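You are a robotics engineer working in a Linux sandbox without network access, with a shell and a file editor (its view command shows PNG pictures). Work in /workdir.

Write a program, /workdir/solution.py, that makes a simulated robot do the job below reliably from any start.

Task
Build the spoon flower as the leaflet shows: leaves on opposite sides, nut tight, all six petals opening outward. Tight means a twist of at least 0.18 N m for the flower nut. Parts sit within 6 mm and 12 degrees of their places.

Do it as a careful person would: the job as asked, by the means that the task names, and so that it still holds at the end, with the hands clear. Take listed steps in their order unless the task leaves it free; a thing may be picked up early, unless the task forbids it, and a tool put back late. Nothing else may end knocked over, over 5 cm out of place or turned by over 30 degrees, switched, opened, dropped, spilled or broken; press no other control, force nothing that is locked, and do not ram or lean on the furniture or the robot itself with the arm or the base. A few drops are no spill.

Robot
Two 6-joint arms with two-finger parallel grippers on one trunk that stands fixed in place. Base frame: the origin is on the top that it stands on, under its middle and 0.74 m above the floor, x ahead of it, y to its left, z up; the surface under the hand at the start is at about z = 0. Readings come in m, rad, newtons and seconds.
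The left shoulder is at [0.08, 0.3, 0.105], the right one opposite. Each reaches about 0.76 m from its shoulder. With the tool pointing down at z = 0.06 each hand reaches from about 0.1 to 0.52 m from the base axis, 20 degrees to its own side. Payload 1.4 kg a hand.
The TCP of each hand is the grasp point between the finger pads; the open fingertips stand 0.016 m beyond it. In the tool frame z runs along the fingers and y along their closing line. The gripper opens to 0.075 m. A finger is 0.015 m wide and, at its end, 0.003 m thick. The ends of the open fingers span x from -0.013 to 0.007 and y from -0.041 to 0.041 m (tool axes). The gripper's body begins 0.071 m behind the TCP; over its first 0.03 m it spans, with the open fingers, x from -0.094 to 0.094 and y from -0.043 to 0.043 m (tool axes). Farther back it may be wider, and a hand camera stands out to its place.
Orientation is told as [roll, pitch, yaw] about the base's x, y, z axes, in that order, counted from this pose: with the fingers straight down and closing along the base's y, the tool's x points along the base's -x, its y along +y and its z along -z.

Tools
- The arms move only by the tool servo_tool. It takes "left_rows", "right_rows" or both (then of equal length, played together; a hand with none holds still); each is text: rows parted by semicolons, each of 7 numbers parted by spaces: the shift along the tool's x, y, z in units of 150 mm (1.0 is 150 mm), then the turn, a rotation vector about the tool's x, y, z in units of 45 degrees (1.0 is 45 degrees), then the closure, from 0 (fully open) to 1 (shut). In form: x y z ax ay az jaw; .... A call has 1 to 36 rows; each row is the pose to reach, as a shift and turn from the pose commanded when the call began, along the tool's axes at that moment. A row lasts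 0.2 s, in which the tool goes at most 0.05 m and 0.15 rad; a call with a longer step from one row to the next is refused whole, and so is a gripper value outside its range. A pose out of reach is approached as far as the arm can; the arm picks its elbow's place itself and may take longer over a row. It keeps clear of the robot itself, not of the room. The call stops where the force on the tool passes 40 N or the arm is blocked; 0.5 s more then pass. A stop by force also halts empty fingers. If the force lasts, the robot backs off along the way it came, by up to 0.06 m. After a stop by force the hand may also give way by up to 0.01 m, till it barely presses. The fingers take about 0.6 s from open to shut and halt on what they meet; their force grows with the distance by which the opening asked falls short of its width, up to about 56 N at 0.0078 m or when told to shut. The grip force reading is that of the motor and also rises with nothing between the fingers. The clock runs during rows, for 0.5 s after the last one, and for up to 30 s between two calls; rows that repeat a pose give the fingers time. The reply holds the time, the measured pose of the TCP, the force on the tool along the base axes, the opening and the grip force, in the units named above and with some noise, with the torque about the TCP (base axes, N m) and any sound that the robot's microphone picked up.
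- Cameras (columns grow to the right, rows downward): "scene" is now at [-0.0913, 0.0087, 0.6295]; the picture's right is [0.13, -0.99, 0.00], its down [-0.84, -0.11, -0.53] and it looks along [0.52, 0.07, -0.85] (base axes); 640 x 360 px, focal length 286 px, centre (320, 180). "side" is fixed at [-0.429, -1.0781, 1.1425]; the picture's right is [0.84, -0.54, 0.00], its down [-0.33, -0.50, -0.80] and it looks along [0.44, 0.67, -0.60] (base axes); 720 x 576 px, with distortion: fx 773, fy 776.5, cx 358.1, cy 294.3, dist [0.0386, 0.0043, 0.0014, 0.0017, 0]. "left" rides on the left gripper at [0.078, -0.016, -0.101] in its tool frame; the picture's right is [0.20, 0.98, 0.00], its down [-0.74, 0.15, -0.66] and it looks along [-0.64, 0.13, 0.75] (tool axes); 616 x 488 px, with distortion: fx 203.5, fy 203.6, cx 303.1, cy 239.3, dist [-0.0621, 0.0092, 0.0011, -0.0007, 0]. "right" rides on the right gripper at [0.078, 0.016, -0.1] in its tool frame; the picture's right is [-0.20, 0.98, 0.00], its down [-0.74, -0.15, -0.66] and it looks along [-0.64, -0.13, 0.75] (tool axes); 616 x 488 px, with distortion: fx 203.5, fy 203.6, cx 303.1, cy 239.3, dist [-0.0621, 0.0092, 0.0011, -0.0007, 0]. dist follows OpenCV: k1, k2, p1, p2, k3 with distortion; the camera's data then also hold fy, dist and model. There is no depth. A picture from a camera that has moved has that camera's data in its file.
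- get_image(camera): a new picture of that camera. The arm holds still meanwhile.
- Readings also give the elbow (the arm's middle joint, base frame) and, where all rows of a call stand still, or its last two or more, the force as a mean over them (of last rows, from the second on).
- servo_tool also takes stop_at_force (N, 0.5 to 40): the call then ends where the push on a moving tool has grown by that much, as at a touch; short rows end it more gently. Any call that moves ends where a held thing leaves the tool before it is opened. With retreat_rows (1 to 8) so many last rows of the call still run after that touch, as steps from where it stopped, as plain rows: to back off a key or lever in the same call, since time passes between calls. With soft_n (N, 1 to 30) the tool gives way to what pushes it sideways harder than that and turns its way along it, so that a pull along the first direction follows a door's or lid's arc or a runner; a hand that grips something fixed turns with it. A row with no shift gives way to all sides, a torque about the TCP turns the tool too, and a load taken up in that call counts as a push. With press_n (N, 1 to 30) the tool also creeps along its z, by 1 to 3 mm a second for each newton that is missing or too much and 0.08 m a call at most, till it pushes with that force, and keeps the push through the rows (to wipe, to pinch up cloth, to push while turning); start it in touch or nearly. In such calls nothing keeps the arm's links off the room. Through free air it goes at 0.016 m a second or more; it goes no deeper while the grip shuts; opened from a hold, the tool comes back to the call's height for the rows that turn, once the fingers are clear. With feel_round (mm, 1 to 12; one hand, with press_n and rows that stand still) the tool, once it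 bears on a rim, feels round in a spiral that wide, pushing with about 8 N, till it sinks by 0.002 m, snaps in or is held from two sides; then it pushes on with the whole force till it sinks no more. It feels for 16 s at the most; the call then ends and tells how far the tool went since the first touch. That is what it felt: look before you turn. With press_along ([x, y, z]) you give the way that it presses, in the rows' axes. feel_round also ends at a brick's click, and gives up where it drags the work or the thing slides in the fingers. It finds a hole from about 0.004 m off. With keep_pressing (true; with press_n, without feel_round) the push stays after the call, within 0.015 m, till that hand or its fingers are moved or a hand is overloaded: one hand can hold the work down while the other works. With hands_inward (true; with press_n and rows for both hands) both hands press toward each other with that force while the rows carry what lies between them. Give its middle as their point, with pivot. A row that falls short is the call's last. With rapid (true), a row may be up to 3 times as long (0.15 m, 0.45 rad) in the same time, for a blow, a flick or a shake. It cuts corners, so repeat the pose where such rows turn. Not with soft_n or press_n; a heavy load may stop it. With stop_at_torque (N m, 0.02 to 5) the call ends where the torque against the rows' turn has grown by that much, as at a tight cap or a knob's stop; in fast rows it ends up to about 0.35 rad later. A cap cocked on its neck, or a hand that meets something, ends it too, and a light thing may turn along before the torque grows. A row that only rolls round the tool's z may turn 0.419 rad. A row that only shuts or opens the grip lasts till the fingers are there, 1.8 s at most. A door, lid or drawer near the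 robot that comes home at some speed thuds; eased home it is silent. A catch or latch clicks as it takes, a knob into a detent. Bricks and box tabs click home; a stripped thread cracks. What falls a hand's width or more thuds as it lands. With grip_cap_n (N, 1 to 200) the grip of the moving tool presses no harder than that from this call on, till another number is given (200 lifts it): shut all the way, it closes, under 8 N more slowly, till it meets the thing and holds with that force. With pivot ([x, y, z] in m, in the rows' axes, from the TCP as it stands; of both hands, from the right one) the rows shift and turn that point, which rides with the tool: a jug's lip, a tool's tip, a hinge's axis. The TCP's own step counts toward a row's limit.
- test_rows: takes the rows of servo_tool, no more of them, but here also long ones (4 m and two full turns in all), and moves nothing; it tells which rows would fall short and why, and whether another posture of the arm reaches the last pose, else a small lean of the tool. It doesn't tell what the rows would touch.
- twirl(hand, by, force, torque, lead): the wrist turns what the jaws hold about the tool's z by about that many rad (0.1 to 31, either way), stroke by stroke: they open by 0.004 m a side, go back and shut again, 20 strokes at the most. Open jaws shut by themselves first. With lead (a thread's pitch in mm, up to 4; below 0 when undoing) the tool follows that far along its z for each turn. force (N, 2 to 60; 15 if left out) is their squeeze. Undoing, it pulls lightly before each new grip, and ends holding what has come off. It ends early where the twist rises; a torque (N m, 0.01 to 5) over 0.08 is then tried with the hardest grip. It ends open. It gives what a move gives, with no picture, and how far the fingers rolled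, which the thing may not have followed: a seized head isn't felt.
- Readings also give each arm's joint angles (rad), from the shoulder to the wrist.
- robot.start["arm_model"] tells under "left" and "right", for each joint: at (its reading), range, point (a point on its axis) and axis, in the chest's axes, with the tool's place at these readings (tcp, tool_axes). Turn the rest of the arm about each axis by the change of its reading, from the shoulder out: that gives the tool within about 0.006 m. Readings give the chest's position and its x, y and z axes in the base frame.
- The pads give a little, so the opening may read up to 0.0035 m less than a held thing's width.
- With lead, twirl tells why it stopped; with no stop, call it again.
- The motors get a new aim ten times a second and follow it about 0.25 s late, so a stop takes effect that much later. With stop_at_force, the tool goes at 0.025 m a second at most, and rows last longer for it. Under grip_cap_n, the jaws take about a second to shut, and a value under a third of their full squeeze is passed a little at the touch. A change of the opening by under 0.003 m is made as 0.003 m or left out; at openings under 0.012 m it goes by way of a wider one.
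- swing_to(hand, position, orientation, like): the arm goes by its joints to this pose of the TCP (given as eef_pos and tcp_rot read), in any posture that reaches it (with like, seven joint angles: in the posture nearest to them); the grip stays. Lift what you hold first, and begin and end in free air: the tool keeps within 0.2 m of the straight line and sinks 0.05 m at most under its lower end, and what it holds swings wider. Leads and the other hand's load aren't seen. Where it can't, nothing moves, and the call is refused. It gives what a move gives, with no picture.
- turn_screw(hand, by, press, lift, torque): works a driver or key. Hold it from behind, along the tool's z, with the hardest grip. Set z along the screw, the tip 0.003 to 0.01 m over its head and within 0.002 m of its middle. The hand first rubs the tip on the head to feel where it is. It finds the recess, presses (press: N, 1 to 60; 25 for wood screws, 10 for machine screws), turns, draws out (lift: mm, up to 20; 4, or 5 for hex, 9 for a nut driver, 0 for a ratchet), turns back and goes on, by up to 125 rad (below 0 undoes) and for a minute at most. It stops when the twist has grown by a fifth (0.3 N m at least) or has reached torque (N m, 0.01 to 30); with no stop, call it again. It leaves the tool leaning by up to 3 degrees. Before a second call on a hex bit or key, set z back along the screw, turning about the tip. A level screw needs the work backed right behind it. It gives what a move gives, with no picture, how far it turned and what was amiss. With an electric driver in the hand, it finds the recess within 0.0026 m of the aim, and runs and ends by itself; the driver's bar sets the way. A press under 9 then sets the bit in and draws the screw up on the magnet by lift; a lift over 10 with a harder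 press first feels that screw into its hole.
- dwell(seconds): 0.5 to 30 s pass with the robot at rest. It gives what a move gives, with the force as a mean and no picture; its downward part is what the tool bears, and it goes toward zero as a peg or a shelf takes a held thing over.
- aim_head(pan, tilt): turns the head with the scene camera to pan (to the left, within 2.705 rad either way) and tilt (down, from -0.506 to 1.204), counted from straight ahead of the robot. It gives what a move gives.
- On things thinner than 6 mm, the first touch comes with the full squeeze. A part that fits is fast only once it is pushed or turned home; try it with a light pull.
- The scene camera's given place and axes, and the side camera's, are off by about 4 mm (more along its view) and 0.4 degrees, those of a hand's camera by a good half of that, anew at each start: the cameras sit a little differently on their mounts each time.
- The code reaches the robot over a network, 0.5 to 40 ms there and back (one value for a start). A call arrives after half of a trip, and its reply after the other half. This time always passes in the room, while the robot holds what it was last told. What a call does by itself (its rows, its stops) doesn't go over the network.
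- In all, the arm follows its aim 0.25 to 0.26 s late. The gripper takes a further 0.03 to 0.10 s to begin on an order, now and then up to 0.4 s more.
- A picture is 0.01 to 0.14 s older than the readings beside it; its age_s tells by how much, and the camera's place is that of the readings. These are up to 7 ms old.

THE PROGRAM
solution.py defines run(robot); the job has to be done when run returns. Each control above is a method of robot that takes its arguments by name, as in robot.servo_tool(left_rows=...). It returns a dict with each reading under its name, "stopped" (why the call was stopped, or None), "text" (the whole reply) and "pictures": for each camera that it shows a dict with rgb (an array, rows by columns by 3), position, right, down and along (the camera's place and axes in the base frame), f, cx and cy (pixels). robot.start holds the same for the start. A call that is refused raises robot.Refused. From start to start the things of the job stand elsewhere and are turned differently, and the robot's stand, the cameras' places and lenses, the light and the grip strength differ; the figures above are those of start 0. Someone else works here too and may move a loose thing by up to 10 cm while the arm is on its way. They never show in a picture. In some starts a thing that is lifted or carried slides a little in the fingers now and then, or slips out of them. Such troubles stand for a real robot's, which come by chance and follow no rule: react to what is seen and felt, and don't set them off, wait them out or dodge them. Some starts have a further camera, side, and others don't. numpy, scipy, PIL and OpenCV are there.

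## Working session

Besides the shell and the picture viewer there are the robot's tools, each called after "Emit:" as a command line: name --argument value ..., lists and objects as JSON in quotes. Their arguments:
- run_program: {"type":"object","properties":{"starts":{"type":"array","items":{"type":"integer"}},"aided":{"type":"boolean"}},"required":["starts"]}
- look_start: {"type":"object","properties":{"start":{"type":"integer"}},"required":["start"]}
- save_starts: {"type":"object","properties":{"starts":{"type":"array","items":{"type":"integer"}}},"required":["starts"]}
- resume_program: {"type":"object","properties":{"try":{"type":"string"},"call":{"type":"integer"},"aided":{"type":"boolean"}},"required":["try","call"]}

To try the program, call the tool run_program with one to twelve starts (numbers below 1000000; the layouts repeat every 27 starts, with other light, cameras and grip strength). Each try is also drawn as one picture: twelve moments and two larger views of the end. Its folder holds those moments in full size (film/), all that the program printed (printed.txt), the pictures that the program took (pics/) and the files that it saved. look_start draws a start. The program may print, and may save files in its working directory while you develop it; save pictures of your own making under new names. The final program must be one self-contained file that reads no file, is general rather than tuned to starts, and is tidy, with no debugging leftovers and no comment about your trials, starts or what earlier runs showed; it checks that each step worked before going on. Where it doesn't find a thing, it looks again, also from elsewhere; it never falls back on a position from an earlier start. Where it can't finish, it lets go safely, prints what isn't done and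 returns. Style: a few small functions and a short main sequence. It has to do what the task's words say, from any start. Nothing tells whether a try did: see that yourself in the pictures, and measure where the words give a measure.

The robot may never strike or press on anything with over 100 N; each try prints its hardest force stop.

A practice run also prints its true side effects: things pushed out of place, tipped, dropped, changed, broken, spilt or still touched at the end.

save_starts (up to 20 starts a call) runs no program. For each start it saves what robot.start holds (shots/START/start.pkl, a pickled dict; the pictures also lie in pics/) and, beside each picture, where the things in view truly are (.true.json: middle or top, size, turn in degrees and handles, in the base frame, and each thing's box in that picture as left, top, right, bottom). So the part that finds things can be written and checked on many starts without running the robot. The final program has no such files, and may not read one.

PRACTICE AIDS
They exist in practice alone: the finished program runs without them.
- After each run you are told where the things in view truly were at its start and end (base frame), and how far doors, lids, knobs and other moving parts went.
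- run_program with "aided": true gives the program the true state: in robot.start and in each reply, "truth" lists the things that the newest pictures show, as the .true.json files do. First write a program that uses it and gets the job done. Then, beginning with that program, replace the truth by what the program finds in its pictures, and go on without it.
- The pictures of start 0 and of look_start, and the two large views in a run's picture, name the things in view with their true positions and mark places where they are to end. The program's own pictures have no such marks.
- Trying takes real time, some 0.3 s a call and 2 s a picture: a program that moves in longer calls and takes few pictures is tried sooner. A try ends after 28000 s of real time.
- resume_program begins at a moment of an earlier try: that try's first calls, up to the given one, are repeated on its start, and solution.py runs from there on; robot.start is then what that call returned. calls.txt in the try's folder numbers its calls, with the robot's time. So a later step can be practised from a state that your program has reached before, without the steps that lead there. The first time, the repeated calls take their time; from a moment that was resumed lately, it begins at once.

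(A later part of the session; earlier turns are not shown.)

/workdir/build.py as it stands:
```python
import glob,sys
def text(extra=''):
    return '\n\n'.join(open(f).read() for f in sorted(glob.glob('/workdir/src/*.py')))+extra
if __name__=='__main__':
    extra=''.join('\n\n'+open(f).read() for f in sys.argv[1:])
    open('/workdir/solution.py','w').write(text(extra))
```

```bash
cd /workdir; cat src/d_fit.py; cat t73.py; cat t84.py; cat mocks.sh; cat src/m_main.py
```

```text
# ---------------------------------------------------------------- fitting shapes to the edges in pictures

TONES = np.float32([[0.25, 0.5, 0.25], [2, -2, 0], [1, 1, -2]]).T


def tones(view):
    """Lightness and two colour channels, all independent of the exposure."""
    return cv2.transform(np.log(cv2.GaussianBlur(view.smooth, (0, 0), 0.6), dtype=np.float32), TONES.T)


def sample(image, pixels):
    flat = pixels.reshape(-1, 2).astype(np.float32)
    flat = np.pad(flat, ((0, -len(flat) % 512 or 512 * (not len(flat))), (0, 0))).reshape(-1, 512, 2)
    values = cv2.remap(image, flat, None, cv2.INTER_LINEAR, borderMode=cv2.BORDER_REPLICATE)
    return values.reshape(flat.size // 2, -1)[:pixels.size // 2].reshape(pixels.shape[:-1] + image.shape[2:])


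def outline(shape, T, view, screens=()):
    """Points (in the shape's frame) of the edges that the view shows, and their outward normals in the picture."""
    eye = apply(inv(T), view.eye)[0]
    point, along, left, right = np.swapaxes(shape.edges, 0, 1)
    a, b = ((eye - point) * left).sum(1) > 0, ((eye - point) * right).sum(1) > 0
    keep = (a != b) | (a & b & ((left * right).sum(1) < 0.7))
    point, along = point[keep], along[keep] * np.where(a[keep], -1, 1)[:, None]
    keep = view.inside(view.project(apply(T, point)))
    for solid in shape.solids:
        keep &= ~solid.hides(eye, point, -0.1 * MM)
    for solids, S in list(screens) + ([(hand_solids(view.gap), view.hand)] if view.arm else []):
        for solid in solids:
            keep &= ~solid.hides(apply(inv(S), view.eye)[0], apply(inv(S) @ T, point), 0.8 * MM)
    point, along = point[keep], along[keep]
    step = view.project(apply(T, point + along * MM)) - view.project(apply(T, point))
    return point, unit(step)[:, ::-1] * [1, -1]


def nearest_edges(view, pixels, normals, reach):
    """How far along its normal each pixel is from an edge, and how clear that edge is (0 to 1)."""
    offsets = np.arange(-reach - 1, reach + 1.01, 0.5)
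    strip = sample(view.smooth, pixels[:, None] + offsets[:, None] * normals[:, None]).astype(np.float32)
    offsets, slope = offsets[1:-1], norm((strip[:, 2:] - strip[:, :-2]) / strip.mean(1, keepdims=True) @ TONES, axis=-1)
    peak = (slope[:, 1:-1] >= slope[:, :-2]) & (slope[:, 1:-1] >= slope[:, 2:])
    merit = peak * np.sqrt(slope[:, 1:-1]) * np.exp(-0.7 * (offsets[1:-1] / reach) ** 2)
    i, k = np.arange(len(pixels)), merit.argmax(1) + 1
    before, at, after = slope[i, k - 1], slope[i, k], slope[i, k + 1]
    between = np.clip(0.5 * (before - after) / (before - 2 * at + after - 1e-9), -0.5, 0.5)
    return offsets[k] + 0.5 * between, peak[i, k - 1] * at ** 2 / (at ** 2 + 0.04 ** 2)


@functools.lru_cache(4)
def edge_maps(view):
    """For eight directions, how clearly (0 to 255) each pixel lies on an edge across it. In the dark, grain mimics edges."""
    tone, maps, most = cv2.transform(np.log(view.smooth, dtype=np.float32), TONES.T), [], 0
    faint = 0.05 ** 2 + (2.6 * FINE / view.smooth[..., 1].astype(np.float32)) ** 2
    y, x = np.mgrid[-2:3, -2:3]
    for angle in np.arange(8) * np.pi / 8:
        across, along = np.cos(angle) * x + np.sin(angle) * y, np.cos(angle) * y - np.sin(angle) * x
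        kernel = across * np.exp(-across ** 2 - along ** 2 / 4)
        sharp = cv2.transform(cv2.filter2D(tone, -1, kernel / (kernel * across).sum()) ** 2, np.ones((1, 3))) + 1e-9
        peak = cv2.dilate(sharp, np.uint8((abs(along) < 0.6) & (abs(across) < 1.5)))
        maps.append((255 * sharp / (sharp + faint) * (sharp / peak) ** 2, sharp))
        most = np.maximum(most, sharp)
    return np.array([np.uint8(clear * ((sharp / most) ** 2) ** 2) for clear, sharp in maps])


def shifted_edges(view, pixels, normals, reach):
    """The same for the one shift of all the pixels that lays them best on edges."""
    shifts = np.mgrid[-reach:reach + 1, -reach:reach + 1].reshape(2, -1)
    shifts, maps = shifts[:, norm(shifts, axis=0) <= reach], edge_maps(view)
    direction = np.round(heading(normals) * 8 / np.pi).astype(int) % 8
    at = np.ravel_multi_index((direction, *pixels.round().astype(int).T[::-1]), maps.shape, mode="clip")
    met = maps.take(at[:, None] + [1, maps.shape[2]] @ shifts, mode="clip")
    best = (met.sum(0) * (1 - 0.25 * (norm(shifts, axis=0) / reach) ** 2)).argmax()
    return normals @ shifts[:, best], met[:, best] / 255


def colour_edges(view, pixels, outward, reach, colour):
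    """The same for the edges at which that colour ends."""
    width = 5 if reach > 15 else 3
    offsets = np.arange(-reach - width, reach + width + 1)
    strip = sample(view.colours, (pixels[:, None] + offsets[:, None] * outward[:, None]).round())
    strip = np.minimum(strip, STEEL) == min(list(COLOURS).index(colour), STEEL)     # all greys count as one
    drop = ndimage.correlate1d(strip / width, [1] * width + [0] + [-1] * width)[:, width:-width]
    best = (drop - 0.2 * (offsets[width:-width] / reach) ** 2).argmax(1)
    return offsets[width + best], (drop[np.arange(len(best)), best] > 0.7) * view.shows(pixels) * 0.3


def evidence(shape, T, view, reach, screens=(), colour=None):
    """Normal equations for the twist that takes the shape's edges to those in the picture, and how well each is met."""
    points, normals = outline(shape, T, view, screens)
    points = apply(T, points)
    pixels = view.project(points)
    finder = nearest_edges if reach <= 5 else shifted_edges
    if reach > 5 and colour and hasattr(view, "colours"):
        finder = functools.partial(colour_edges, colour=colour)
    miss, clear = finder(view, pixels, normals, reach)
    stray = miss / (0.35 * reach) * (finder is not shifted_edges)
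    pull = ((view.project(points + 1e-5 * np.eye(3)[:, None]) - pixels) * normals).sum(-1).T / 1e-5
    J = np.c_[pull, np.cross(points, pull)]
    density = min(1, view.f[0] * 2 * MM / norm(T[:3, 3] - view.eye))
    trust = density * clear / (1 + stray ** 2) ** 2 / (0.4 * reach) ** 2
    return J.T @ (J * trust[:, None]), J.T @ (trust * miss), clear * np.exp(-0.5 * (miss / 0.6) ** 2)


def fit(shape, T, views, spread, reaches=(4, 3, 2, 2, 1.5, 1.5), screens=(), loose=0.7 * MM, colour=None, frame=None):
    """Refines a pose. The spread tells how far it may move along and about the frame's axes, or else its own.
    Each camera may be off by loose across its ray, and then by more along it, since a thing's size tells little of
    its distance. Returns the pose and how well each of its edge points is met."""
    start, offsets, middle = T, np.zeros((len(views), 3)), apply(T, shape.edges[:, 0].mean(0))[0]
    axes = adjoint(np.eye(4) if frame is None else inv(T) @ frame) * spread
    rays = [(middle - view.eye) * (0.05 if loose else 0) for view in views]
    doubts = [(loose + 1e-6) ** 2 * np.eye(3) + np.outer(ray, ray) for ray in rays]
    weight = inv(block_diag(axes @ axes.T, *doubts))
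    for reach in reaches:
        H, g, found = weight.copy(), -weight @ np.r_[untwist(inv(start) @ T), offsets.ravel()], [np.zeros(1)]
        for k, view in enumerate(views):
            seen = shift(*offsets[k]) @ T
            A, b, met = evidence(shape, seen, view, reach, screens, colour)
            M = np.c_[adjoint(seen), np.kron(np.eye(len(views))[k], np.eye(6, 3))]
            H, g, found = H + M.T @ A @ M, g + M.T @ b, found + [met]
        change = np.linalg.solve(H, g)
        T, offsets = T @ twist(change[:6]), offsets + change[6:].reshape(-1, 3)
    return T, np.concatenate(found)


def best_fit(shape, starts, views, spread, *more, **options):
    """The best of the fits from several poses."""
    return max((fit(shape, T, views, spread, *more, **options) for T in starts), key=lambda each: (each[1] - 0.25).sum())


def search(shape, T, views, spread, *more, frame=None, **options):
    """The best fit from that pose and from random ones within the spread, and then from others ever nearer to it."""
    frame = T if frame is None else frame
    for scale in 1, 0.6, 0.3:
        starts = [T] + [frame @ twist(jolt) @ inv(frame) @ T for jolt in RNG.normal(0, scale, (8, 6)) * spread]
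        T, met = best_fit(shape, starts, views, spread, *more, frame=frame, **options)
    return T, met


def calibrate(world, views, things, reaches):
    """Adjusts the things' poses and the arms' errors together till all pictures agree.
    Once a part has been mounted with them, the errors stay as they are."""
    arms, starts = world.arms, [thing.T for thing in things]
    means = [arm.errors if world.built else ERROR_MEAN for arm in arms]
    blocks = [error_weight(arm.side) * (1e8 if world.built else 1) for arm in arms] + [np.diag(JOINT_NOISE ** -2)] * len(views)
    blocks += [np.diag(thing.spread ** -2) for thing in things]
    weight, cuts = block_diag(*blocks), np.cumsum([len(block) for block in blocks])[:-1]
    column = dict(zip([*arms, *views, *things], np.split(np.arange(len(weight)), cuts)))
    for reach in reaches:
        state = np.concatenate([arm.errors - mean for arm, mean in zip(arms, means)] + [view.noise for view in views]
                               + [untwist(inv(start) @ thing.T) for start, thing in zip(starts, things)])
        H, g = weight.copy(), -weight @ state
        for view in views:
            motion = view.motion()
            for thing in things:
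                if norm(thing.middle - view.eye) < 0.55:
                    A, b, _ = evidence(thing.shape, thing.T, view, reach, colour=KINDS[thing.kind][0] if reach > 12 else None)
                    M, k = np.c_[-motion, adjoint(thing.T)], np.r_[column[view.arm], column[view], column[thing]]
                    H[np.ix_(k, k)] += M.T @ A @ M
                    g[k] += M.T @ b
        change = np.linalg.solve(H, g)
        for arm in arms:
            arm.errors = arm.errors + change[column[arm]]
        for view in views:
            view.noise = view.noise + change[column[view]]
            view.place()
        for thing in things:
            thing.T = thing.T @ twist(change[column[thing]])
"""replay the measures of a kind: t73.py 'PAT' kind [variant file]"""
from show import *
import re,data
G=sys.modules[measure.__module__].__dict__ if measure.__module__ in sys.modules else measure.__globals__
G=measure.__globals__
if len(sys.argv)>3: exec(open(sys.argv[3]).read(),G)
ALL=[]
for f in sorted(glob.glob(f'runs/{sys.argv[1]}')):
    seqs=[];pv=0
    for l in open(f+'/log.txt'):
        m=re.match(r' *\d+ c(\d+) v(\d+) (.*)',l)
        if not m: continue
        v=int(m[2]); t=m[3].strip()
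        if t.startswith('MOUNT'): step,kind=t.split()[1:3]
        if t.startswith('enter') and kind==sys.argv[2]: seqs.append((step,[]))
        if t.startswith('measure') and kind==sys.argv[2]: seqs[-1][1].append(range(pv,v))
        pv=v
    for step,seq in seqs:
        hold=None; E=[]
        for ns in seq[:8]:
            W=[load_view(f,n) for n in ns]; w=W[0][0]; views=[v for _,v in W]; p=w.held(w.left)
            if hold is not None: p.hold=hold
            it=iter(views); w.look=lambda a:next(it); w.follow=lambda *a:None
            try: T=G['measure'](w,p,[w.right.pose]*(len(ns)-1))
            except Failed as e: E.append([99,99,99,99]); continue
            hold=p.hold; S=pickle.load(open(f'{f}/view{ns[0]}.pkl','rb'))[4]['truth']+pickle.load(open(f'{f}/view{ns[-1]}.pkl','rb'))[4]['truth']
            mid=apply(T,p.shape.middle)[0]; t=min((t for t in S if NAME.get(t['name'])==p.kind),key=lambda t:norm(mid-t['centre']),default=None); st=[t for t in S if t['name']=='flower stand']
            if t and st and norm(mid-t['centre'])<0.02: E.append(np.r_[(t['centre']-mid+apply(w.stand.T,[0,0,0.0945])[0]-st[0]['centre'])/MM,np.arccos(T[2,2].clip(-1,1))/DEG-t['tilt']])
        E=np.array(E).reshape(-1,4)
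        if len(E): ALL.append(E); print(f[5:],step,' '.join(f'{np.hypot(*e[:2]):.1f}' for e in E),'sd',E.std(0).round(1),flush=True)
E=np.vstack(ALL); print('ALL rms',np.sqrt((E**2).mean(0)).round(2),'mean',E.mean(0).round(2),'>2.5mm',(np.hypot(E[:,0],E[:,1])>2.5).sum(),'of',len(E),'sd',np.mean([e.std(0) for e in ALL],0).round(2))
from show import *
import re
for f in sorted(glob.glob(f'runs/{sys.argv[1]}')):
    seqs=[];pv=0
    for l in open(f+'/log.txt'):
        m=re.match(r' *\d+ c(\d+) v(\d+) (.*)',l)
        if not m: continue
        v=int(m[2]); t=m[3].strip()
        if t.startswith('MOUNT'): step,kind=t.split()[1:3]
        if t.startswith('enter') and kind=='petal': seqs.append((step,[]))
        if t.startswith('measure') and kind=='petal': seqs[-1][1].append(range(pv,v))
        pv=v
    out=[]
    for step,seq in seqs:
        if len(seq)<2: continue
        ns=seq[1]; W=[load_view(f,n) for n in ns]; w=W[0][0]; p=w.held(w.left); T=w.left.pose@p.hold
        sc=[(hand_solids(w.left.gap),w.left.pose),(w.stand.shape.solids,w.stand.T)]
        c=[f'{len(outline(p.shape,T,v,sc)[0])}/{len(outline(p.shape.near(0,22*MM),T,v,sc)[0])}' for _,v in W]
        out.append(f"{step}{'F' if p.width<.01 else 'M'} n{len(seq)} L{c[0]} R"+','.join(x.split('/')[1] for x in c[1:])+f'@{norm(W[-1][1].eye-T[:3,3])*100:.0f}')
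    print(f[5:],round(w.stand.T[1,3]*1000),' | '.join(out),flush=True)
#!/bin/bash
# mocks.sh RUN... : dry runs, two at a time, from a frozen dev build
export OMP_NUM_THREADS=1; cd /workdir; python3 - <<'PY'
import build
open('/tmp/mockbuild.py','w').write(build.text('\n\n'+open('/workdir/dev2.py').read()))
PY
one(){ rm -rf /tmp/m/$1; mkdir -p /tmp/m/$1; cd /tmp/m/$1; timeout 900 python3 /workdir/mock4.py $1 > out.txt 2>&1; }
export -f one; printf '%s\n' "$@" | xargs -P2 -I{} bash -c 'one {}'
for r in "$@"; do echo "== $r: takes $(grep -c ' take ' /tmp/m/$r/log.txt) puts $(grep -c ' put ' /tmp/m/$r/log.txt) overs $(grep -c 'hand over' /tmp/m/$r/log.txt)"; grep -E "FAILED" /tmp/m/$r/log.txt | cut -c1-200; tail -4 /tmp/m/$r/out.txt | cut -c1-200; done
# ---------------------------------------------------------------- the job

def review(world, steps):
    """Looks which of these steps are done."""
    for step in steps:
        confirm(world, step, world.stand.T @ world.built[step] if step in world.built else world.seat(step))


def free_hands(world):
    """Sets down what the hands still hold and draws them back."""
    for arm in world.arms:
        part, gripping = world.held(arm), arm.jaw == 1 and arm.gap > 1.2 * MM
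        if part and not gripping:
            world.parts.remove(part)
        elif gripping and not part:
            arm.let_go(arm.gap + SPARE / 2, LIFT)
    for arm in filter(world.held, world.arms):
        put_away(world, arm)
    for arm in world.arms:
        world.park(arm)


def build(world):
    """Takes the steps that are left, in the leaflet's order."""
    if LEAF not in world.built:
        choose_sides(world)
    review(world, [step for step in world.to_do()[:1] if missing(world, STEPS[step][0])])     # its part may be on already
    for part in world.parts[len(FIXTURES):]:
        if ease(world, part, later=True) < min(ease(world, part) - MM, -2 * MM):    # the flower would shut it off
            relocate(world, part, world.left, grasps(part.kind)[0], later=True)
    for step in range(len(STEPS)):
        if step not in world.built:
            mount(world, step)
        if step == NUT and not world.tight:
            tighten(world)
    review(world, range(NUT + 1, len(STEPS) - 1))


def run(robot):
    world, progress = World(robot), [0]
    while world.to_do() and progress.count(max(progress)) <= 6:     # it gives up after six rounds that get no further
        try:
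            if world.end is None:
                wake(world)
            free_hands(world)
            survey(world)
            build(world)
        except Exception as trouble:        # whatever it was, a new look at the bench is the way on
            print(f"Trouble: {trouble}.")
        progress.append(len(world.built))
        free_hands(world)
    undone = [f"{STEPS[step][0]} (step {step + 1})" for step in world.to_do()] + ["tightening the nut"] * (not world.tight)
    print("Not done: " + ", ".join(undone) if undone else "The flower is built.")
```

```bash
cd /workdir; (time ./mocks.sh 062_start170 062_start186) 2>&1 | tail -30
```

```text
== 062_start170: takes 20 puts 6 overs 4
The flower is built.
calls 919 sim 2604.800000000008 real 100.72477459907532
MB 222
== 062_start186: takes 19 puts 5 overs 4
The flower is built.
calls 899 sim 2511.6000000000054 real 109.91710710525513
MB 219

real	1m51.356s
user	3m26.850s
sys	0m0.620s
```

```bash
cd /workdir; export OMP_NUM_THREADS=1; ls runs | tr '\n' ' '; (timeout 250 python3 t73.py '062_start183' petal > o1.txt 2>&1 &  timeout 250 python3 t84.py '062_*' > o2.txt 2>&1; wait); cat o1.txt o2.txt; cat dev2.py | head -150
```

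```text
003_start5 004_start0 005_start0 005_start25 006_start25 007_start25 008_start25 009_start25 010_start25 011_start25 012_start25 013_start25 014_start25 015_start25 016_start25 017_start25 018_start25 019_start25 020_start25 021_start25 022_start25 023_start25 024_start25 025_start25 026_start25 027_start25 028_start25 029_start25 030_start25 031_start25 032_start25 033_start25 034_start25 035_start25 036_start25 037_start2 037_start5 038_start11 038_start14 038_start19 038_start2 038_start22 038_start24 038_start5 038_start7 039_start17 039_start3 039_start5 039_start6 040_start1 040_start25 041_start1 041_start25 042_start25 043_start25 044_start25 045_start25 046_start25 047_start25 048_start25 049_start25 050_start1 050_start13 050_start25 050_start8 050_start9 051_start28 051_start29 051_start31 051_start32 051_start33 051_start34 051_start35 051_start38 051_start48 051_start49 052_start28 052_start29 052_start31 052_start32 052_start33 052_start34 052_start35 052_start38 052_start48 052_start49 053_start21 054_start21 055_start5 056_start54 056_start55 056_start57 056_start59 056_start62 056_start65 056_start71 056_start73 056_start78 057_start101 057_start106 057_start81 057_start82 057_start83 057_start86 057_start88 057_start92 057_start95 058_start111 058_start112 058_start118 058_start120 058_start123 058_start124 058_start126 058_start131 058_start134 059_start131 060_start135 060_start136 060_start137 060_start140 060_start141 060_start142 060_start146 060_start154 060_start157 061_start163 061_start190 061_start217 061_start244 062_start170 062_start171 062_start175 062_start176 062_start179 062_start182 062_start183 062_start186 062_start187 062_start183 8 0.1 0.6 0.6 0.3 sd [0.2 0.3 0.3 0.7]
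062_start183 9 1.2 0.4 0.2 0.0 sd [0.5 0.1 0.1 0.5]
062_start183 10 0.8 0.5 0.7 sd [0.4 0.4 0.3 0.4]
062_start183 11 2.4 1.9 2.1 0.5 0.1 0.2 0.4 1.2 sd [0.4 1.1 0.4 1.5]
062_start183 11 0.4 1.5 3.8 0.3 2.0 3.4 4.6 5.2 sd [0.6 2.3 1.1 1.7]
062_start183 11 2.3 5.8 6.3 2.0 1.6 2.5 4.5 3.6 sd [0.6 1.7 0.8 2.2]
062_start183 11 0.6 1.9 3.0 1.7 1.7 2.0 2.0 1.3 sd [0.6 1.2 0.3 3.2]
062_start183 11 2.2 2.2 2.1 2.3 2.8 2.5 4.1 1.6 sd [0.4 1.5 1.  1.6]
062_start183 11 4.1 6.4 9.4 8.2 8.0 1.8 0.3 sd [0.8 3.2 1.3 0.7]
ALL rms [0.97 3.03 1.29 2.42] mean [ 0.53 -0.7  -0.3   0.49] >2.5mm 18 of 58 sd [0.49 1.3  0.63 1.39]
062_start170 194 8M n3 L52/0 R37,37@25 | 9F n6 L129/37 R37,37@16 | 10F n4 L121/37 R37,37@12 | 11F n5 L31/12 R37,37@20 | 12M n13 L0/0 R37,22@16 | 13F n6 L47/22 R37,37@13
062_start171 95 8M n3 L60/0 R37,36@15 | 9F n3 L124/36 R37,37@11 | 10M n4 L65/0 R37,37@10 | 11F n3 L37/9 R37,37@19 | 12M n3 L11/0 R24,21@12 | 13F n5 L101/37 R37,37@14
062_start175 95 8M n3 L59/0 R37,35@17 | 9M n7 L104/37 R37,37@12 | 10M n5 L57/0 R37,37@11 | 11F n4 L37/15 R36,37@22 | 12M n4 L0/0 R30,29@10 | 13F n3 L58/34 R35,25@13
062_start176 46 8M n6 L58/0 R37,24@12 | 9F n3 L97/4 R37,37@10 | 10M n4 L62/0 R37,37@12 | 11F n15 L119/24 R35,10@19 | 12M n5 L33/0 R37,29@10 | 13F n5 L103/37 R24,37@15
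062_start179 46 8M n3 L61/0 R37,37@22 | 9F n4 L101/16 R37,37@12 | 10M n6 L105/24 R37,37@10 | 11F n3 L116/28 R29,16@16 | 12M n5 L0/0 R37,31@12 | 12M n3 L0/0 R29,34@10 | 13F n3 L106/37 R37,34@15
062_start182 196 8F n4 L138/37 R37,36@30 | 9M n6 L104/37 R37,37@18 | 10M n5 L59/0 R37,37@12 | 11F n11 L118/28 R24,6@14 | 12M n6 L23/0 R37,31@20 | 13F n3 L62/26 R37,37@14
062_start183 395 8F n4 L146/41 R26,37@25 | 9F n4 L76/1 R37,37@17 | 10M n3 L60/0 R37,37@13 | 11F n11 L10/10 R37,29@30 | 11F n25 L13/13 R36,22@38 | 11F n13 L8/8 R37,24@40 | 11F n41 L13/13 R37,22@31 | 11F n18 L12/12 R24,24@31 | 11F n7 L5/5 R23,37@43
062_start186 45 8M n9 L112/29 R37,10@11
062_start187 95 8M n4 L58/0 R41,37@10 | 9M n4 L104/37 R37,37@12 | 10F n5 L109/37 R24,37@12 | 11F n8 L14/7 R35,37@21 | 12M n22 L0/0 R12,29@11 | 13F n7 L100/37 R37,37@17 | 13F n5 L56/24 R37,37@12
"""dev harness, appended to the program for aided runs"""
import sys,pickle,os,time,traceback; sys.path.insert(0,'/workdir')
np.set_printoptions(precision=2,suppress=True,linewidth=200)
NAME={'stem sleeve':'sleeve','spoon leaf':'leaf','petal holder':'holder','centre disc':'disc','flower nut':'nut','spoon petal':'petal','flower stand':'stand','stem parts board':'stem board','petal board':'petal board'}
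REC=[];TRUTH={};T0=time.time();LOG=open('log.txt','w',buffering=1); NCALL=[0]; WORLD=[]; LAST={}; U6=np.array([MM]*3+[DEG]*3); FITS=[]
def log(*a): print(f'{time.time()-T0:5.0f} c{NCALL[0]} v{len(REC)}',*a,file=LOG)
LIMIT=5600
class Stop(BaseException): pass
class Spy:
    def __init__(s,r): s.r=r
    def __getattr__(s,k):
        f=getattr(s.r,k)
        if not callable(f) or k=='Refused': return f
        def g(**a):
            NCALL[0]+=1
            if time.time()-T0>LIMIT: raise Stop()
            r=f(**a); LAST[k]=r
            if k=='get_image':
                s.truth=r.get('truth',[])
                for t in s.truth: TRUTH[t['name'],tuple(t['centre'])]=dict(t,n=len(REC))
            elif r.get('stopped') or any('out of reach' in key for key in r):
                log('STOP',k,r.get('stopped'),{key:r[key] for key in r if 'reach' in key or 'force' in key or 'torque' in key},[x.q/DEG for x in WORLD[0].arms] if WORLD else '')
                pickle.dump((a,{key:r[key] for key in r if key!='pictures'},[x.command for x in WORLD[0].arms] if WORLD else None),open(f'stop{NCALL[0]}.pkl','wb'))
            return r
        return g
_init=View.__init__
def _hook(s,p,a,b):
    _init(s,p,a,b); s.n=len(REC); REC.append(1)
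    pickle.dump((dict(p,rgb=cv2.imencode('.png',p['rgb'])[1]),a and (a.side,a.play.copy(),a.gap),b,a and a.errors,WORLD and state(WORLD[0],False)),open(f'view{s.n}.pkl','wb'))
View.__init__=_hook
_winit=World.__init__
def _whook(s,robot): _winit(s,Spy(robot)); WORLD[:]=[s]
World.__init__=_whook
def safe(f,*a,**k):
    try: f and f(*a,**k)
    except Exception as e: log('hook error',repr(e),traceback.extract_tb(e.__traceback__)[-1].lineno)
def around(name,before=None,after=None):
    g=globals()[name]
    def h(*a,**k):
        t=time.time(); safe(before,*a,**k)
        try: r=g(*a,**k)
        except Failed as e:
            if not hasattr(e,'told'): e.told=1; safe(dump,f'fail{NCALL[0]}'); log('FAILED in',name,e,[f.name for f in traceback.extract_tb(e.__traceback__)][1:],fits(),np.array(LAST.get('lag',[])))
            raise
        safe(after,r,time.time()-t,*a,**k); return r
    globals()[name]=h
def after(name,f): around(name,None,f)
def state(w,full=True): return dict(errors=[a.errors for a in w.arms],end=w.end,edge=w.edge,clutter=w.clutter if full else None,parts=[(p.kind,p.T,p.score,p.arm and p.arm.side,p.hold,p.width) for p in w.parts],built=dict(w.built),tight=w.tight,truth=list(TRUTH.values()) if full else getattr(w.robot,'truth',None) if 'truth' in w.robot.__dict__ else None,views=len(REC),q=[a.q for a in w.arms],gap=[a.gap for a in w.arms],play=[a.play for a in w.arms],jaw=[a.jaw for a in w.arms],bias=[a.bias for a in w.arms],call=NCALL[0])
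def dump(name): pickle.dump(state(WORLD[0]),open(f'{name}.pkl','wb'))
def restore(robot,file,AT=0):
    S=pickle.load(open(file,'rb')); w=World(robot); w.end=S['end']; w.edge=S.get('edge',w.end-0.9); w.clutter=S['clutter']; w.tight=S['tight']; w.parts=[]
    for a,e,j,b,p in zip(w.arms,S['errors'],S['jaw'],S['bias'],S['play']): a.errors,a.jaw,a.bias,a.play=e,j,b,p
    for k,T,s,side,hold,width in S['parts']:
        p=Part(k,T,s); p.arm,p.hold,p.width=side and getattr(w,side),hold,width; w.parts.append(p)
    w.stand=w.parts[0]
    for k,T in S['built'].items(): w.record(k,w.stand.T@T)
    NCALL[0]+=AT or S['call']; return w
def tr(kind,p):
    T=[t for t in TRUTH.values() if NAME.get(t['name'])==kind]; new=[t for t in T if t['n']>=len(REC)-1 and norm(p-t['centre'])<0.03]
    return min(new or T,key=lambda t:norm(p-t['centre']),default=dict(centre=[0,0,0],yaw=0,tilt=0))
def offset(w): return (apply(w.stand.T,[0,0,0.0945])[0]-tr('stand',w.stand.T[:3,3])['centre'])
def versus(kind,T):
    m=apply(T,SHAPES[kind].points); m=apply(T,SHAPES[kind].middle)[0]; t=tr(kind,m)
    return f"true-seen {(t['centre']-m+offset(WORLD[0]))/MM} yaw {t['yaw']}/{heading(T[:3,0])/DEG:.0f} tilt {t['tilt']}/{np.arccos(T[2,2].clip(-1,1))/DEG:.1f}"
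def report(w):
    off=np.mean([(p.middle-tr(p.kind,p.middle)['centre'])*[1,1,0] for p in w.parts[:3]],0); out=[]
    for p in w.parts[3:]:
        t=tr(p.kind,p.middle); out.append(f"{p.kind[:2]}{p.score*100:.0f}/{norm(p.middle-off-t['centre'])/MM:.0f}/{np.arccos(p.T[2,2].clip(-1,1))/DEG-t['tilt']:.0f}")
    return f"stand {w.stand.T[:3,3]/MM} yaw {heading(w.stand.T[:3,0])/DEG:.0f} "+' '.join(out)
def fits(n=8):
    s=' '.join(f'{x*100:.0f}' for x in FITS[-n:]); FITS.clear(); return '['+s+']'
def tilt(T): return round(float(np.arccos(-T[2,2].clip(-1,1))/DEG))
after('fit',lambda r,*a,**k:FITS.append(r[1].mean()))
after('look_closer',lambda r,t,w,p,*a:log('   closer',' '.join(f'{v.n}{v.arm.side[0]}{norm(v.eye-p):.2f}' for v in r),round(t)))
after('find_fixtures',lambda r,t,*a:log('   fixtures',round(t)))
after('find_parts',lambda r,t,w,v,k,*a:log('   found',k,len(a[0]),np.array([p.score for p in w.loose(k)]),round(t)))
after('survey',lambda r,t,w:(log('SURVEY',report(w),round(t)),dump(f'survey{len(w.built)}')))
around('mount',lambda w,s:(dump(f'mount{s}'),log('MOUNT',s,STEPS[s][0])),lambda r,t,*a:log('  mounted',round(t)))
around('tighten',lambda w:(dump('tighten'),log('TIGHTEN')),lambda r,t,*a:log('  tight',round(t)))
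around('take',lambda w,a,p,c:log('  take',a.side,p.kind,p.middle/MM,'tilt',tilt(p.T@c.poses[0]),'rel',tilt(c.poses[0]),'merit',round(c.best/MM,1)))
def _before_close(w,a,p,pose,width): FITS.clear(); LAST['T']=p.T
around('close_on',_before_close,lambda r,t,w,a,p,pose,width:log('   closed',fits(),'gap',round(a.gap/MM,1),'moved',untwist(inv(LAST['T'])@a.pose@p.hold)/U6,'miss',(p.hold@pose)[:3,3]/MM))
around('put',lambda w,a,place:log('  put',a.side,place[:3,3]/MM))
around('hand_over',lambda *a:(dump(f'over{len(WORLD[0].built)}'),log('  hand over')))
after('meeting',lambda r,t,*a:log('   meeting',round(r[0]/MM),r[1][:3,3]/MM,'rel',tilt(r[2]),r[3],round(t)))
after('better_place',lambda r,t,*a:log('  better place',r[0].side,round(t),'ANYHOW'*(r[2] is None)))
around('enter',lambda w,p,seat:(dump(f'enter{len(w.built)}'),LAST.update(seat=seat),log('  enter',w.left.q/DEG)))
def _before_measure(w,p,posts): FITS.clear(); LAST['hold']=p.hold
around('measure',_before_measure,lambda T,t,w,p,posts:log('   measure',fits(),'off',untwist(inv(rim_of(w,p.kind,LAST['seat']))@T)/U6,'hold',(untwist(inv(PAD)@p.hold@inv(LAST['hold'])@PAD)/U6).round(1),versus(p.kind,T)))
around('lower',lambda *a:LAST.pop('lag',0),lambda r,t,w,p,seat:log('  lowered',untwist(inv(seat)@w.left.pose@p.hold)/U6,np.array(LAST.pop('lag',[]))))
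around('confirm',lambda *a:FITS.clear(),lambda r,t,w,s,seat:log('  confirm',s,r,fits(),untwist(inv(seat)@w.stand.T@w.built[s])/U6 if r else '',versus(STEPS[s][0],seat)))
around('inspect',lambda w,p:(FITS.clear(),LAST.update(hold=p.hold)),lambda r,t,w,p:log('  inspect',fits(9),'hold',(untwist(inv(PAD)@p.hold@inv(LAST['hold'])@PAD)/U6).round(1),versus(p.kind,w.left.pose@p.hold),round(t)))
def _put_after(r,t,w,a,place): pass
for _n in 'put_away','free_hands','review','fetch': around(_n)
_glide,_press=Arm.glide,Arm.press
def _ghook(s,start,end,*a,**k):
    _glide(s,start,end,*a,**k)
    if sys._getframe(1).f_code.co_name in('lower',): LAST.setdefault('lag',[]).append(round((s.pose-end)[2,3]/MM,1))
def _phook(s,T,point,force):
    _press(s,T,point,force); log('     press',force,((s.pose-T)[:3,3]/MM).round(1))
Arm.glide,Arm.press=_ghook,_phook
def add_missing(w,kind,file):
    """dev: add parts that the survey missed from the truth"""
    S=pickle.load(open(file,'rb')); st=[t for t in S['truth'] if t['name']=='flower stand'][0]; off=(w.stand.T[:3,3]-st['centre'])*[1,1,0]+[0,0,1.5*MM]; known=[apply(T,SHAPES[k].middle)[0] for k,T,*_ in S['parts'] if k==kind]
    for t in S['truth']:
        if NAME.get(t['name'])==kind and all(norm(k-t['centre'])>0.015 for k in known):
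            known.append(np.array(t['centre'])); w.parts.append(Part(kind,shift(*(t['centre']+off))@turn('z',t['yaw']*DEG)@turn('y',t['tilt']*DEG)@shift(*-SHAPES[kind].middle))); log('added',t['centre'])
            w.clutter=w.clutter[cKDTree(apply(w.parts[-1].T,SHAPES[kind].skin)[:,:2]).query(w.clutter[:,:2])[0]>0.015]
_send=Arm.send
def _shook(s,path,**k):
    _send(s,path,**k)
    if sys._getframe(1).f_code.co_name=='firm_stroke': LAST.setdefault('j6',[]).append(f"{abs(path[-1][5]-s.q[5])/DEG:.1f}/{s.reply[s.side+'_wrist_torque'][2]*100:.0f}")
Arm.send=_shook
after('firm_stroke',lambda r,t,a,p,f:log('   firm',f,round(r,3),' '.join(LAST.pop('j6',[]))))
def _exam(r,t,votes,kind,place,earlier=(),rounds=1):
    if rounds>1: log('     near',kind,round(r.score,2),'err',round(norm(r.middle-tr(kind,r.middle)['centre'])/MM))
after('examine',_exam)
after('tour',lambda r,t,*a:log('   tour',len(r),round(t)))
around('bring')
```

```bash
cd /workdir; cat src/b_camera.py; sed -n 1,144p src/g_world.py
```

```text
# ---------------------------------------------------------------- cameras

MOUNT = {"left": twist([0.07816, -0.01608, -0.10106, -0.59919, -0.48825, 1.30391]),
         "right": twist([0.07807, 0.01617, -0.10019, -0.51501, -0.63256, 1.68987])}
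# An arm's errors: six joint zeros, six plays, the sag, six figures each for its own seat and its camera's.
ERROR_MEAN = np.r_[np.zeros(6), np.array([0.1, 0.03, 0.04, 0.08, 0.2, 0.25]) * DEG, 1.1, 0, 0, 0, 0, -0.8 * DEG, np.zeros(7)]
ERROR_SPREAD = np.r_[np.array([0.2, 1, 1.2, 2.5, 1.6, 2.2, 0.06, 0.03, 0.04, 0.06, 0.15, 0.2]) * DEG, 0.4,
                     [20 * MM] * 3, [0.4 * DEG] * 3, [2 * MM] * 3, [0.25 * DEG] * 3]
JOINT_NOISE = np.array([0.06, 0.04, 0.05, 0.08, 0.12, 0.15]) * DEG
FINE = 128                                          # steps into which a smoothed picture cuts each grey level
HOME = np.array([0, 0.431, 1.328, 1.384, 0, 0])     # in this posture the hand's place is read nearly right


def joint_errors(side, q, play):
    """The matrix that turns an arm's errors into true minus read joint angles."""
    return np.c_[np.eye(6), -np.diag(play), sag(side, q), np.zeros((6, 12))]


def hand_motion(side, q, play):
    """The matrix that turns small changes of an arm's errors into the twist of its hand."""
    seat = np.c_[np.zeros((6, 13)), adjoint(shift(*SHOULDER[side])), np.zeros((6, 6))]
    return jacobian(side, q) @ joint_errors(side, q, play) + seat


def error_weight(side):
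    """The inverse covariance of an arm's errors."""
    at_home = (adjoint(shift(*-forward(side, HOME)[:3, 3])) @ hand_motion(side, HOME, np.zeros(6)))[:3] / (3 * MM)
    return np.diag(ERROR_SPREAD ** -2) + at_home.T @ at_home


class View:
    """A picture and the pose of its camera."""

    def __init__(self, picture, arm, robot_balls):
        self.arm, self.size = arm, picture["rgb"].shape[1::-1]
        self.smooth = cv2.GaussianBlur((picture["rgb"].astype(np.uint16) + 12) * FINE, (0, 0), 0.7)
        self.f = np.array([picture["f"], picture.get("fy", picture["f"])])
        self.centre = np.array([picture["cx"], picture["cy"]])
        self.dist = np.array(picture.get("dist", np.zeros(5)), float)
        self.T = shift(*picture["position"])
        self.T[:3, :3] = Rotation.from_matrix(np.c_[picture["right"], picture["down"], picture["along"]]).as_matrix()
        if arm:
            self.q = backward(arm.side, self.T @ inv(MOUNT[arm.side]))
            self.play, self.gap, self.noise = arm.play, arm.gap, np.zeros(6)
            self.place()
        self.open = self.past_robot(robot_balls)

    def past_robot(self, balls):
        """The mask of the pixels in which the robot is not in the way."""
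        rows, columns = np.mgrid[2:self.size[1]:4, 2:self.size[0]:4]
        reach = balls[:, :3] - self.eye
        ahead = self.rays(np.c_[columns.ravel(), rows.ravel()]) @ reach.T
        free = (ahead < np.sqrt(np.maximum((reach ** 2).sum(1) - balls[:, 3] ** 2, 0))).all(1)
        mask = cv2.resize(free.reshape(rows.shape).astype(np.uint8), self.size)
        for solid in hand_solids(self.gap) if self.arm else []:
            cv2.fillConvexPoly(mask, cv2.convexHull(self.project(apply(self.hand, solid.points)).astype(np.int32)), 0)
        return cv2.erode(mask, np.ones((7, 7)), borderValue=0)

    def place(self):
        errors = joint_errors(self.arm.side, self.q, self.play) @ self.arm.errors
        self.hand = self.arm.base @ forward(self.arm.side, self.q + errors + self.noise)
        self.T = self.hand @ self.arm.mount()

    def motion(self):
        """How the camera moves with its arm's errors and with the noise of its own joint angles."""
        return np.c_[hand_motion(self.arm.side, self.q, self.play)[:, :-6], adjoint(self.T), jacobian(self.arm.side, self.q)]

    @property
    def eye(self):
        return self.T[:3, 3]

    def project(self, points):
        """Pixels of points; those behind the camera land outside the picture."""
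        P = (points - self.eye) @ self.T[:3, :3]
        z = np.maximum(P[..., 2], 1e-4)
        x, y = np.clip(P[..., 0] / z, -2.5, 2.5), np.clip(P[..., 1] / z, -2.5, 2.5)
        k1, k2, p1, p2, k3 = self.dist
        r = x * x + y * y
        return np.stack([x * k + 2 * p1 * x * y + p2 * (r + 2 * x * x),
                         y * k + 2 * p2 * x * y + p1 * (r + 2 * y * y)], -1) * self.f + self.centre

    def flat(self, pixels):
        """Pixels as undistorted points at unit depth."""
        points = ((pixels - self.centre) / self.f).reshape(-1, 1, 2)
        return cv2.undistortPointsIter(points, np.eye(3), self.dist, None, None, (3, 30, 1e-9))[:, 0]

    def rays(self, pixels):
        return unit(np.c_[self.flat(pixels), np.ones(len(pixels))]) @ self.T[:3, :3].T

    def inside(self, pixels, border=3):
        return ((pixels > border) & (pixels < np.array(self.size) - 1 - border)).all(-1)

    def shows(self, pixels):
        return sample(self.open, pixels) > 0
# ---------------------------------------------------------------- what is known of the bench

FOLDED = np.array([0, -20, 75, 80, 0, 0]) * DEG
FIXTURES = "stand", "stem board", "petal board"
# The steps of the leaflet: the part, its height on the stand in mm and its turn in degrees.
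STEPS = [("sleeve", 20, 0), ("leaf", 56, 0), ("sleeve", 68, 0), ("leaf", 104, 180), ("sleeve", 116, 0), ("holder", 152, 0),
         ("disc", 170, 0), ("nut", 185, 0)] + [("petal", 156.8, yaw) for yaw in (0, 120, 240, 60, 300, 180)]
LEAF, HOLDER, NUT = 1, 5, 7


def taken_up(y, height):
    """Boxes around what may stand on the bench right of that y: low things, ones of that height and, at the back, leaflets."""
    return [[(x, -2, 0), (2, y, top)] for x, top in ((0.13, 0.045), (0.26, height), (0.54, 0.28))]


class Part:
    def __init__(self, kind, T, score=1.0):
        self.kind, self.shape, self.T, self.score = kind, SHAPES[kind], T, score
        self.arm, self.hold, self.width = None, None, None
        self.spread = np.array([0.03, 0.03, 1e-4, 1e-4, 1e-4, 0.2] if kind in FIXTURES else [5 * MM] * 3 + [0.1] * 3)

    @property
    def middle(self):
        return apply(self.T, self.shape.middle)[0]

    def load(self):
        """Balls that cover the part, in the frame of the hand that holds it."""
        points = apply(self.hold, thin(self.shape.skin, 5 * MM))
        return np.c_[points, np.full(len(points), MM)]


class World:
    def __init__(self, robot):
        self.robot, self.left, self.right = robot, Arm(robot, "left"), Arm(robot, "right")
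        self.left.other, self.right.other = self.right, self.left
        self.arms, self.parts, self.lacking = (self.left, self.right), [], False    # whether a part has been looked for in vain
        self.end, self.edge = None, None                        # the y of the bench's left end, and down to which y it is mapped
        self.built, self.tight = {}, False                      # for each step done, its part's pose on the stand
        self.unsure = None                                      # the step whose part has been let go of last
        self.stand = Part("stand", turn("z", -np.pi / 2))       # its x is the way that the first leaf points
        self.clutter, self.unseen = np.array([[0, 0, -1.0]]), []    # points on other things; boxes that are not yet looked into

    def look(self, arm=None):
        """A picture by the arm's camera, or else by the head's."""
        camera, balls = arm.side if arm else "scene", [np.r_[np.minimum(TRUNK, [9, 9, 9, 45 * MM]), POSTS]]
        for each in self.arms:
            hand, links = body(each, each.q, each.gap)
            balls += [links + [0, 0, 0, 10 * MM]] + ([] if each is arm else [hand + [0, 0, 0, 3 * MM]])
        return View(self.robot.get_image(camera=camera)["pictures"][camera], arm, np.vstack(balls))

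    def loose(self, kind):
        return [part for part in self.parts if part.kind == kind]

    def to_do(self):
        return [step for step in range(len(STEPS)) if step not in self.built]

    def seat(self, step):
        """Where the part of a step belongs."""
        kind, height, yaw = STEPS[step]
        if kind == "petal":
            holder = self.built.get(HOLDER, np.eye(4))
            return self.stand.T @ turn("z", heading(holder[:3, 0]) + yaw * DEG) @ shift(21 * MM, 0, height * MM)
        return self.stand.T @ turn("z", yaw * DEG) @ shift(z=height * MM)

    def record(self, step, T):
        """Notes that the part of a step sits on the stand in that pose, or for None that it does not."""
        self.built.pop(step, None)
        if T is not None:
            self.built[step] = inv(self.stand.T) @ T
        self.stand.shape = SHAPES["stand"]
        for k, pose in self.built.items():
            self.stand.shape = self.stand.shape.joined(SHAPES[STEPS[k][0]], pose)

    def coming(self, later=False):
        """The parts that may be on the flower without having been seen there, or all that will later be."""
        return [Part(STEPS[step][0], self.seat(step)) for step in self.to_do() if later or step == self.unsure]

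    def held(self, arm):
        return next((part for part in self.parts if part.arm is arm), None)

    def space(self, arm, without=(), alone=False, later=False):
        """The arm's free space. Alone, the other arm is taken to be parked; later, the flower to be finished."""
        for part in self.parts:
            if part.arm:
                part.T = part.arm.pose @ part.hold
        things = [part for part in self.parts if part.arm is not arm and part not in without]
        points = np.vstack([self.clutter] + [apply(part.T, part.shape.skin) for part in things + self.coming(later)])
        return Space(arm, self.folded(arm.other)[0] if alone else arm.other.q, points, self.unseen + self.room(), self.end)

    def room(self):
        """Boxes around the timber rack past the bench's end and its bracket, and around all that is never looked at."""
        x = self.stand.T[0, 3]
        return [[(-2, self.end + 0.045, 0.205), (2, 2, 2)], [(x + 0.13, self.end + 0.017, 0.16), (x + 0.178, 2, 0.21)],
                [(-2, -2, -2), (-0.35, 2, 2)], [(-2, -2, -2), (2, -0.8, 2)]] + taken_up(self.edge, 0.195)

    def follow(self, arm, goal):
        """Takes the arm to these joint angles along a free way."""
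        part, space = self.held(arm), self.space(arm)
        load = part and part.load()
        for q in space.route(arm.q, goal, arm.gap, load):
            arm.travel(q, functools.partial(space.clearance, gap=arm.gap, load=load))

    def make_room(self, arm, poses):
        """Sends the other arm off if it is in the way of these hand poses."""
        q, part = arm.joints(poses), self.held(arm)
        with_it, alone = (self.space(arm, alone=alone).clearance(q, arm.gap, part and part.load()) for alone in (False, True))
        if (with_it < np.minimum(alone, 10 * MM)).any():
            self.park(arm.other)

    def move(self, arm, T):
        """Takes the hand to a pose, if need be after sending the other arm off."""
        self.make_room(arm, T)
        try:
            self.follow(arm, arm.joints(T))
        except Blocked:
            self.park(arm.other)
            self.follow(arm, arm.joints(T))

    def open(self, arm, gap):
        """Sets the empty fingers to that gap, if need be after drawing back from what is near."""
        space = self.space(arm)
        if min(space.clearance(arm.q, each) for each in np.linspace(arm.gap, gap, 8)) < 3 * MM:
            self.park(arm)
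        arm.grip(gap)

    def folded(self, arm):
        """Joint angles for parking. The first are turned away from the other arm as far as the bench's end allows."""
        away, sign = (np.clip((self.end - 0.345) / 0.22, 0, 0.44), 1) if arm is self.left else (0.44, -1)
        return FOLDED + np.outer([away, 0.17, 0, -0.17], [sign, 0, 0, 0, 0, 0])

    def fold(self, arm):
        folded = self.folded(arm)
        self.follow(arm, folded[np.minimum(self.space(arm).clearance(folded, arm.gap), 0.02).argmax()])

    def park(self, arm):
        """Folds the arm up. If the other one hems it in and is itself in free air, that goes first."""
        other, part = arm.other, self.held(arm.other)
        try:
            self.fold(arm)
        except Blocked:
            if part and self.space(other).clearance(other.q, other.gap, part.load()) < 4 * MM:
                raise
            self.fold(other)
            self.fold(arm)
```

```bash
cd /workdir; grep -n "def inspect" -A32 src/k_pick.py; grep -n "def fetch" -A40 src/k_pick.py; sed -n 1,75p src/h_grasp.py; for r in runs/06[0-2]_* runs/05[6-8]_*; do s=${r#*start}; echo -n "$((s%27)):$(grep -m1 -oP 'SURVEY stand \[\s*\S+\s+\K\S+' $r/log.txt | cut -d. -f1) "; done | tr ' ' '\n' | sort -n -u | tr '\n' ' '
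```

```text
144:def inspect(world, part):
145-    """Shows the part in the left hand to the right camera from several sides, to learn how it lies between the pads."""
146-    left, right = world.arms
147-    mirror = np.diag([1, -1, 1, 1])
148-    poses = RNG.choice(mirror @ offers() @ mirror, 400)
149-    middles = apply(poses @ part.hold, part.shape.middle)[:, 0]
150-    room = world.space(left, alone=True).clearance(left.joints(poses), left.gap, part.load())
151-    pose = poses[(5 * np.minimum(room, 0.03) - norm(middles - [0.25, max(world.edge + 0.15, -0.1), 0.08], axis=1)).argmax()]
152-    world.move(left, pose)
153-    left.settle(pose, 1)
154-    views, T = [world.look(left)], left.pose @ part.hold
155-    for _ in range(3):
156-        post = viewpoint(world.space(right), apply(T, part.shape.middle)[0], [view.eye for view in views], (0.2, 1), 0.04)[1]
157-        with contextlib.suppress(Blocked):
158-            if post is not None:
159-                world.follow(right, right.joints(post))
160-                views.append(world.look(right))
161-    pad = left.pose @ PAD
162-    options = dict(views=views, spread=[2 * MM] * 3 + [6 * DEG] * 3, reaches=(8, 5, 5, 4, 3, 2, 2, 1.5, 1.5),
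163-                   screens=[(hand_solids(left.gap), left.pose)], frame=pad)
164-    T = best_fit(part.shape, swung(T, pad, range(-48, 49, 12)), **options)[0]
165-    T, met = search(part.shape, T, **options)
166-    if met.mean() < 0.35:
167-        raise Failed(f"the {part.kind} is not seen in the left hand")
168-    part.hold = inv(left.pose) @ T
169-
170-
171-@functools.lru_cache(8)
172-def first_grasp(world, kind, pitch, wanted):
173-    """The arm that is to pick a part up, and its grasps: the left one if it can at once hold it as wanted."""
174-    choice = from_above(kind, pitch, wanted)
175-    if len(choice.poses):
176-        return world.left, choice
182:def fetch(world, kind, wishes, may_turn=True):
183-    """Gets the handiest part of that kind into the left hand, held as in one of the wishes. If need be, it is first turned over."""
184-    plans = []
185-    for part in world.loose(kind):
186-        spaces, movable = {arm: world.space(arm, [part], alone=True) for arm in world.arms}, ease(world, part)
187-        for wanted in wishes:
188-            arm, choice = first_grasp(world, kind, pitch_of(part), wanted)
189-            if len(choice.poses):
190-                merit = max(to_pick(spaces[arm], part.T, choice, MM).best, movable - 0.05, -1) + wanted.best
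191-                plans.append((merit - 0.06 * (arm is world.right), part, arm, choice))
192-    if not plans and may_turn:
193-        fetch(world, kind, [from_above(kind, KINDS[kind][1][0], choice) for choice in grasps(kind)], False)
194-        put_away(world, world.left)
195-        return fetch(world, kind, wishes, False)
196-    if not plans:
197-        raise Failed(f"there is no {kind} that can be taken")
198-    _, part, arm, choice = max(plans, key=first)
199-    pick_up(world, arm, part, choice)
200-    if arm is world.right:
201-        hand_over(world, part, wishes)
202-    return part
203-
204-
205-def put_away(world, arm):
206-    """Sets down what the arm still holds, wherever there is room."""
207-    part = world.held(arm)
208-    space, held = world.space(arm, alone=True), Grasps(inv(part.hold)[None], np.zeros(1), part.width)
209-    for place in free_places(world, space, part.kind, KINDS[part.kind][1][:1], 1.5):
210-        if to_pick(space, place, held, 1.5 * MM).best > -1:
211-            return put(world, arm, place)
212-    raise Failed(f"no place for the {part.kind}")
# ---------------------------------------------------------------- choosing a grasp

PAD = shift(2 * MM, 0, 11.5 * MM)      # the spot on the finger pads that meets a part
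SPARE, LIFT = 12 * MM, 35 * MM         # how much wider than a part the fingers open, and from how far they come
LEAST = -4.5 * MM                      # the clearance that has to do where nothing else works
AROUND, OVER = range(0, 360, 12), range(-180, 180, 6)
FACES = BOWLS["petal"] @ shift(12 * MM, 0, -3 * MM) @ turn("x", np.pi / 2)
# How a part is held to be mounted: its width there, the spots, and the hand's headings, tilts and best tilt.
MAIN_GRASPS = [("sleeve", 16, [shift(z=25 * MM)], AROUND, range(-36, 91, 9), 54),
               ("leaf", 18, [shift(z=6 * MM), shift(z=8.5 * MM)], (-150, -30, 30, 150), range(-55, 66, 5), 55),
               ("holder", 47.2, [shift(z=12.5 * MM)], range(30, 360, 60), range(-35, 46, 5), 25),
               ("disc", 30, [shift(z=7.7 * MM)], AROUND, range(-32, 41, 6), 20),
               ("nut", 25, [shift(z=19 * MM)], AROUND, range(-36, 67, 6), 30),
               ("petal", 36, [shift(21.3 * MM, 0, 50.1 * MM)], (0, 180), range(-180, 180, 4), 58),
               ("petal", 7, [FACES], (0, 180), OVER, 50)]
# How it is held so that the other hand can take it over.
OTHER_GRASPS = [("sleeve", 16, [shift(z=7 * MM)], AROUND, range(90, 181, 9), 120),
                ("leaf", 6, [shift(22 * MM, 0, 9.5 * MM)], (0, 180), OVER, 150),
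                ("holder", 52, [shift(z=2 * MM)], AROUND, range(135, 181, 9), 180),
                ("disc", 30, [shift(z=0.3 * MM)], AROUND, range(140, 181, 8), 180),
                ("nut", 15.6, [shift(z=5 * MM)], AROUND, range(72, 181, 9), 135),
                ("petal", 6, [shift(z=9 * MM), shift(z=19 * MM)], (0, 180), OVER, 100)]
# How it is got out of an awkward place: from any side, end to end, or askew across its neck.
ODD_GRASPS = [(*row[:4], OVER[::2], 90) for row in MAIN_GRASPS + OTHER_GRASPS if row[0] != "petal"] + [
    ("sleeve", 36, [shift(z=18 * MM) @ turn("x", np.pi / 2)], (0, 180), OVER, 90),
    ("leaf", 35.7, [BOWLS["leaf"] @ shift(-2.5 * MM)], (0, 180), OVER, 30),
    ("petal", 5.5, [shift(z=21 * MM)], range(0, 360, 6), OVER, 90)]
GRASPS = {"main": MAIN_GRASPS, "other": OTHER_GRASPS, "odd": ODD_GRASPS}


class Grasps:
    """Poses of the hand in a part's frame, the merit of each, and how wide the part is there."""

    def __init__(self, poses, merit, width):
        self.poses, self.merit, self.width = poses, merit, width

    def rated(self, room, least):
        """Those that have at least that much room, which adds to their merit; the best come first."""
        merit = self.merit + np.minimum(room, 4 * MM) + 3 * np.minimum(room - MM, 0)
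        order = np.argsort(-merit)
        order = order[room[order] >= least]
        return Grasps(self.poses[order], merit[order], self.width)

    def some(self, count):
        """The best and a few others."""
        keep = np.unique(np.geomspace(1, len(self.merit), count).astype(int)) - 1 if len(self.merit) > count else slice(None)
        return Grasps(self.poses[keep], self.merit[keep], self.width)

    @property
    def best(self):
        return self.merit.max(initial=-np.inf)


def family(kind, width, spots, yaws, tilts, best):
    poses = np.array([spot @ pointing(yaw * DEG, tilt * DEG) @ inv(PAD) for spot in spots for yaw in yaws for tilt in tilts])
    balls = carry(poses, hand_balls("left", (width + 4) * MM))
    poses = poses[(cKDTree(SHAPES[kind].skin).query(balls[..., :3])[0] - balls[..., 3]).min(1) > MM]
    return Grasps(poses, -abs(np.arccos(-poses[:, 2, 2].clip(-1, 1)) / DEG - best) * 0.05 * MM, width * MM)


@functools.cache
def grasps(kind, use="main"):
    choices = [family(*row) for row in GRASPS[use] if row[0] == kind]
    for choice in choices * (use == "odd" and kind == "petal"):     # a neck that is held askew twists
        choice.merit -= np.arccos(abs(choice.poses[:, 1, 1]).clip(max=1)) / DEG * 0.1 * MM
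    return choices


def room_along(space, stations):
    """The least clearance over stations, each a stack of hand poses and a gap. Near the joints' limits it counts less."""
    q = [space.arm.joints(poses) for poses, _ in stations]
    ease = np.min([slack(each) for each in q], 0)
    room = np.where(ease > 3 * DEG, (ease / DEG - 2) * 0.4 * MM, -1)
    for refused in space.arm.refused:
        room[abs(np.array(q) - refused).max(-1).min(0) < 6 * DEG] = -1
0:95 1:295 2:294 3:95 4:295 5:45 6:45 7:496 8:194 9:95 10:94 11:395 12:94 13:95 14:45 15:94 16:43 17:45 18:195 19:43 20:195 21:394 22:495 23:95 24:45 25:94 26:295 
```

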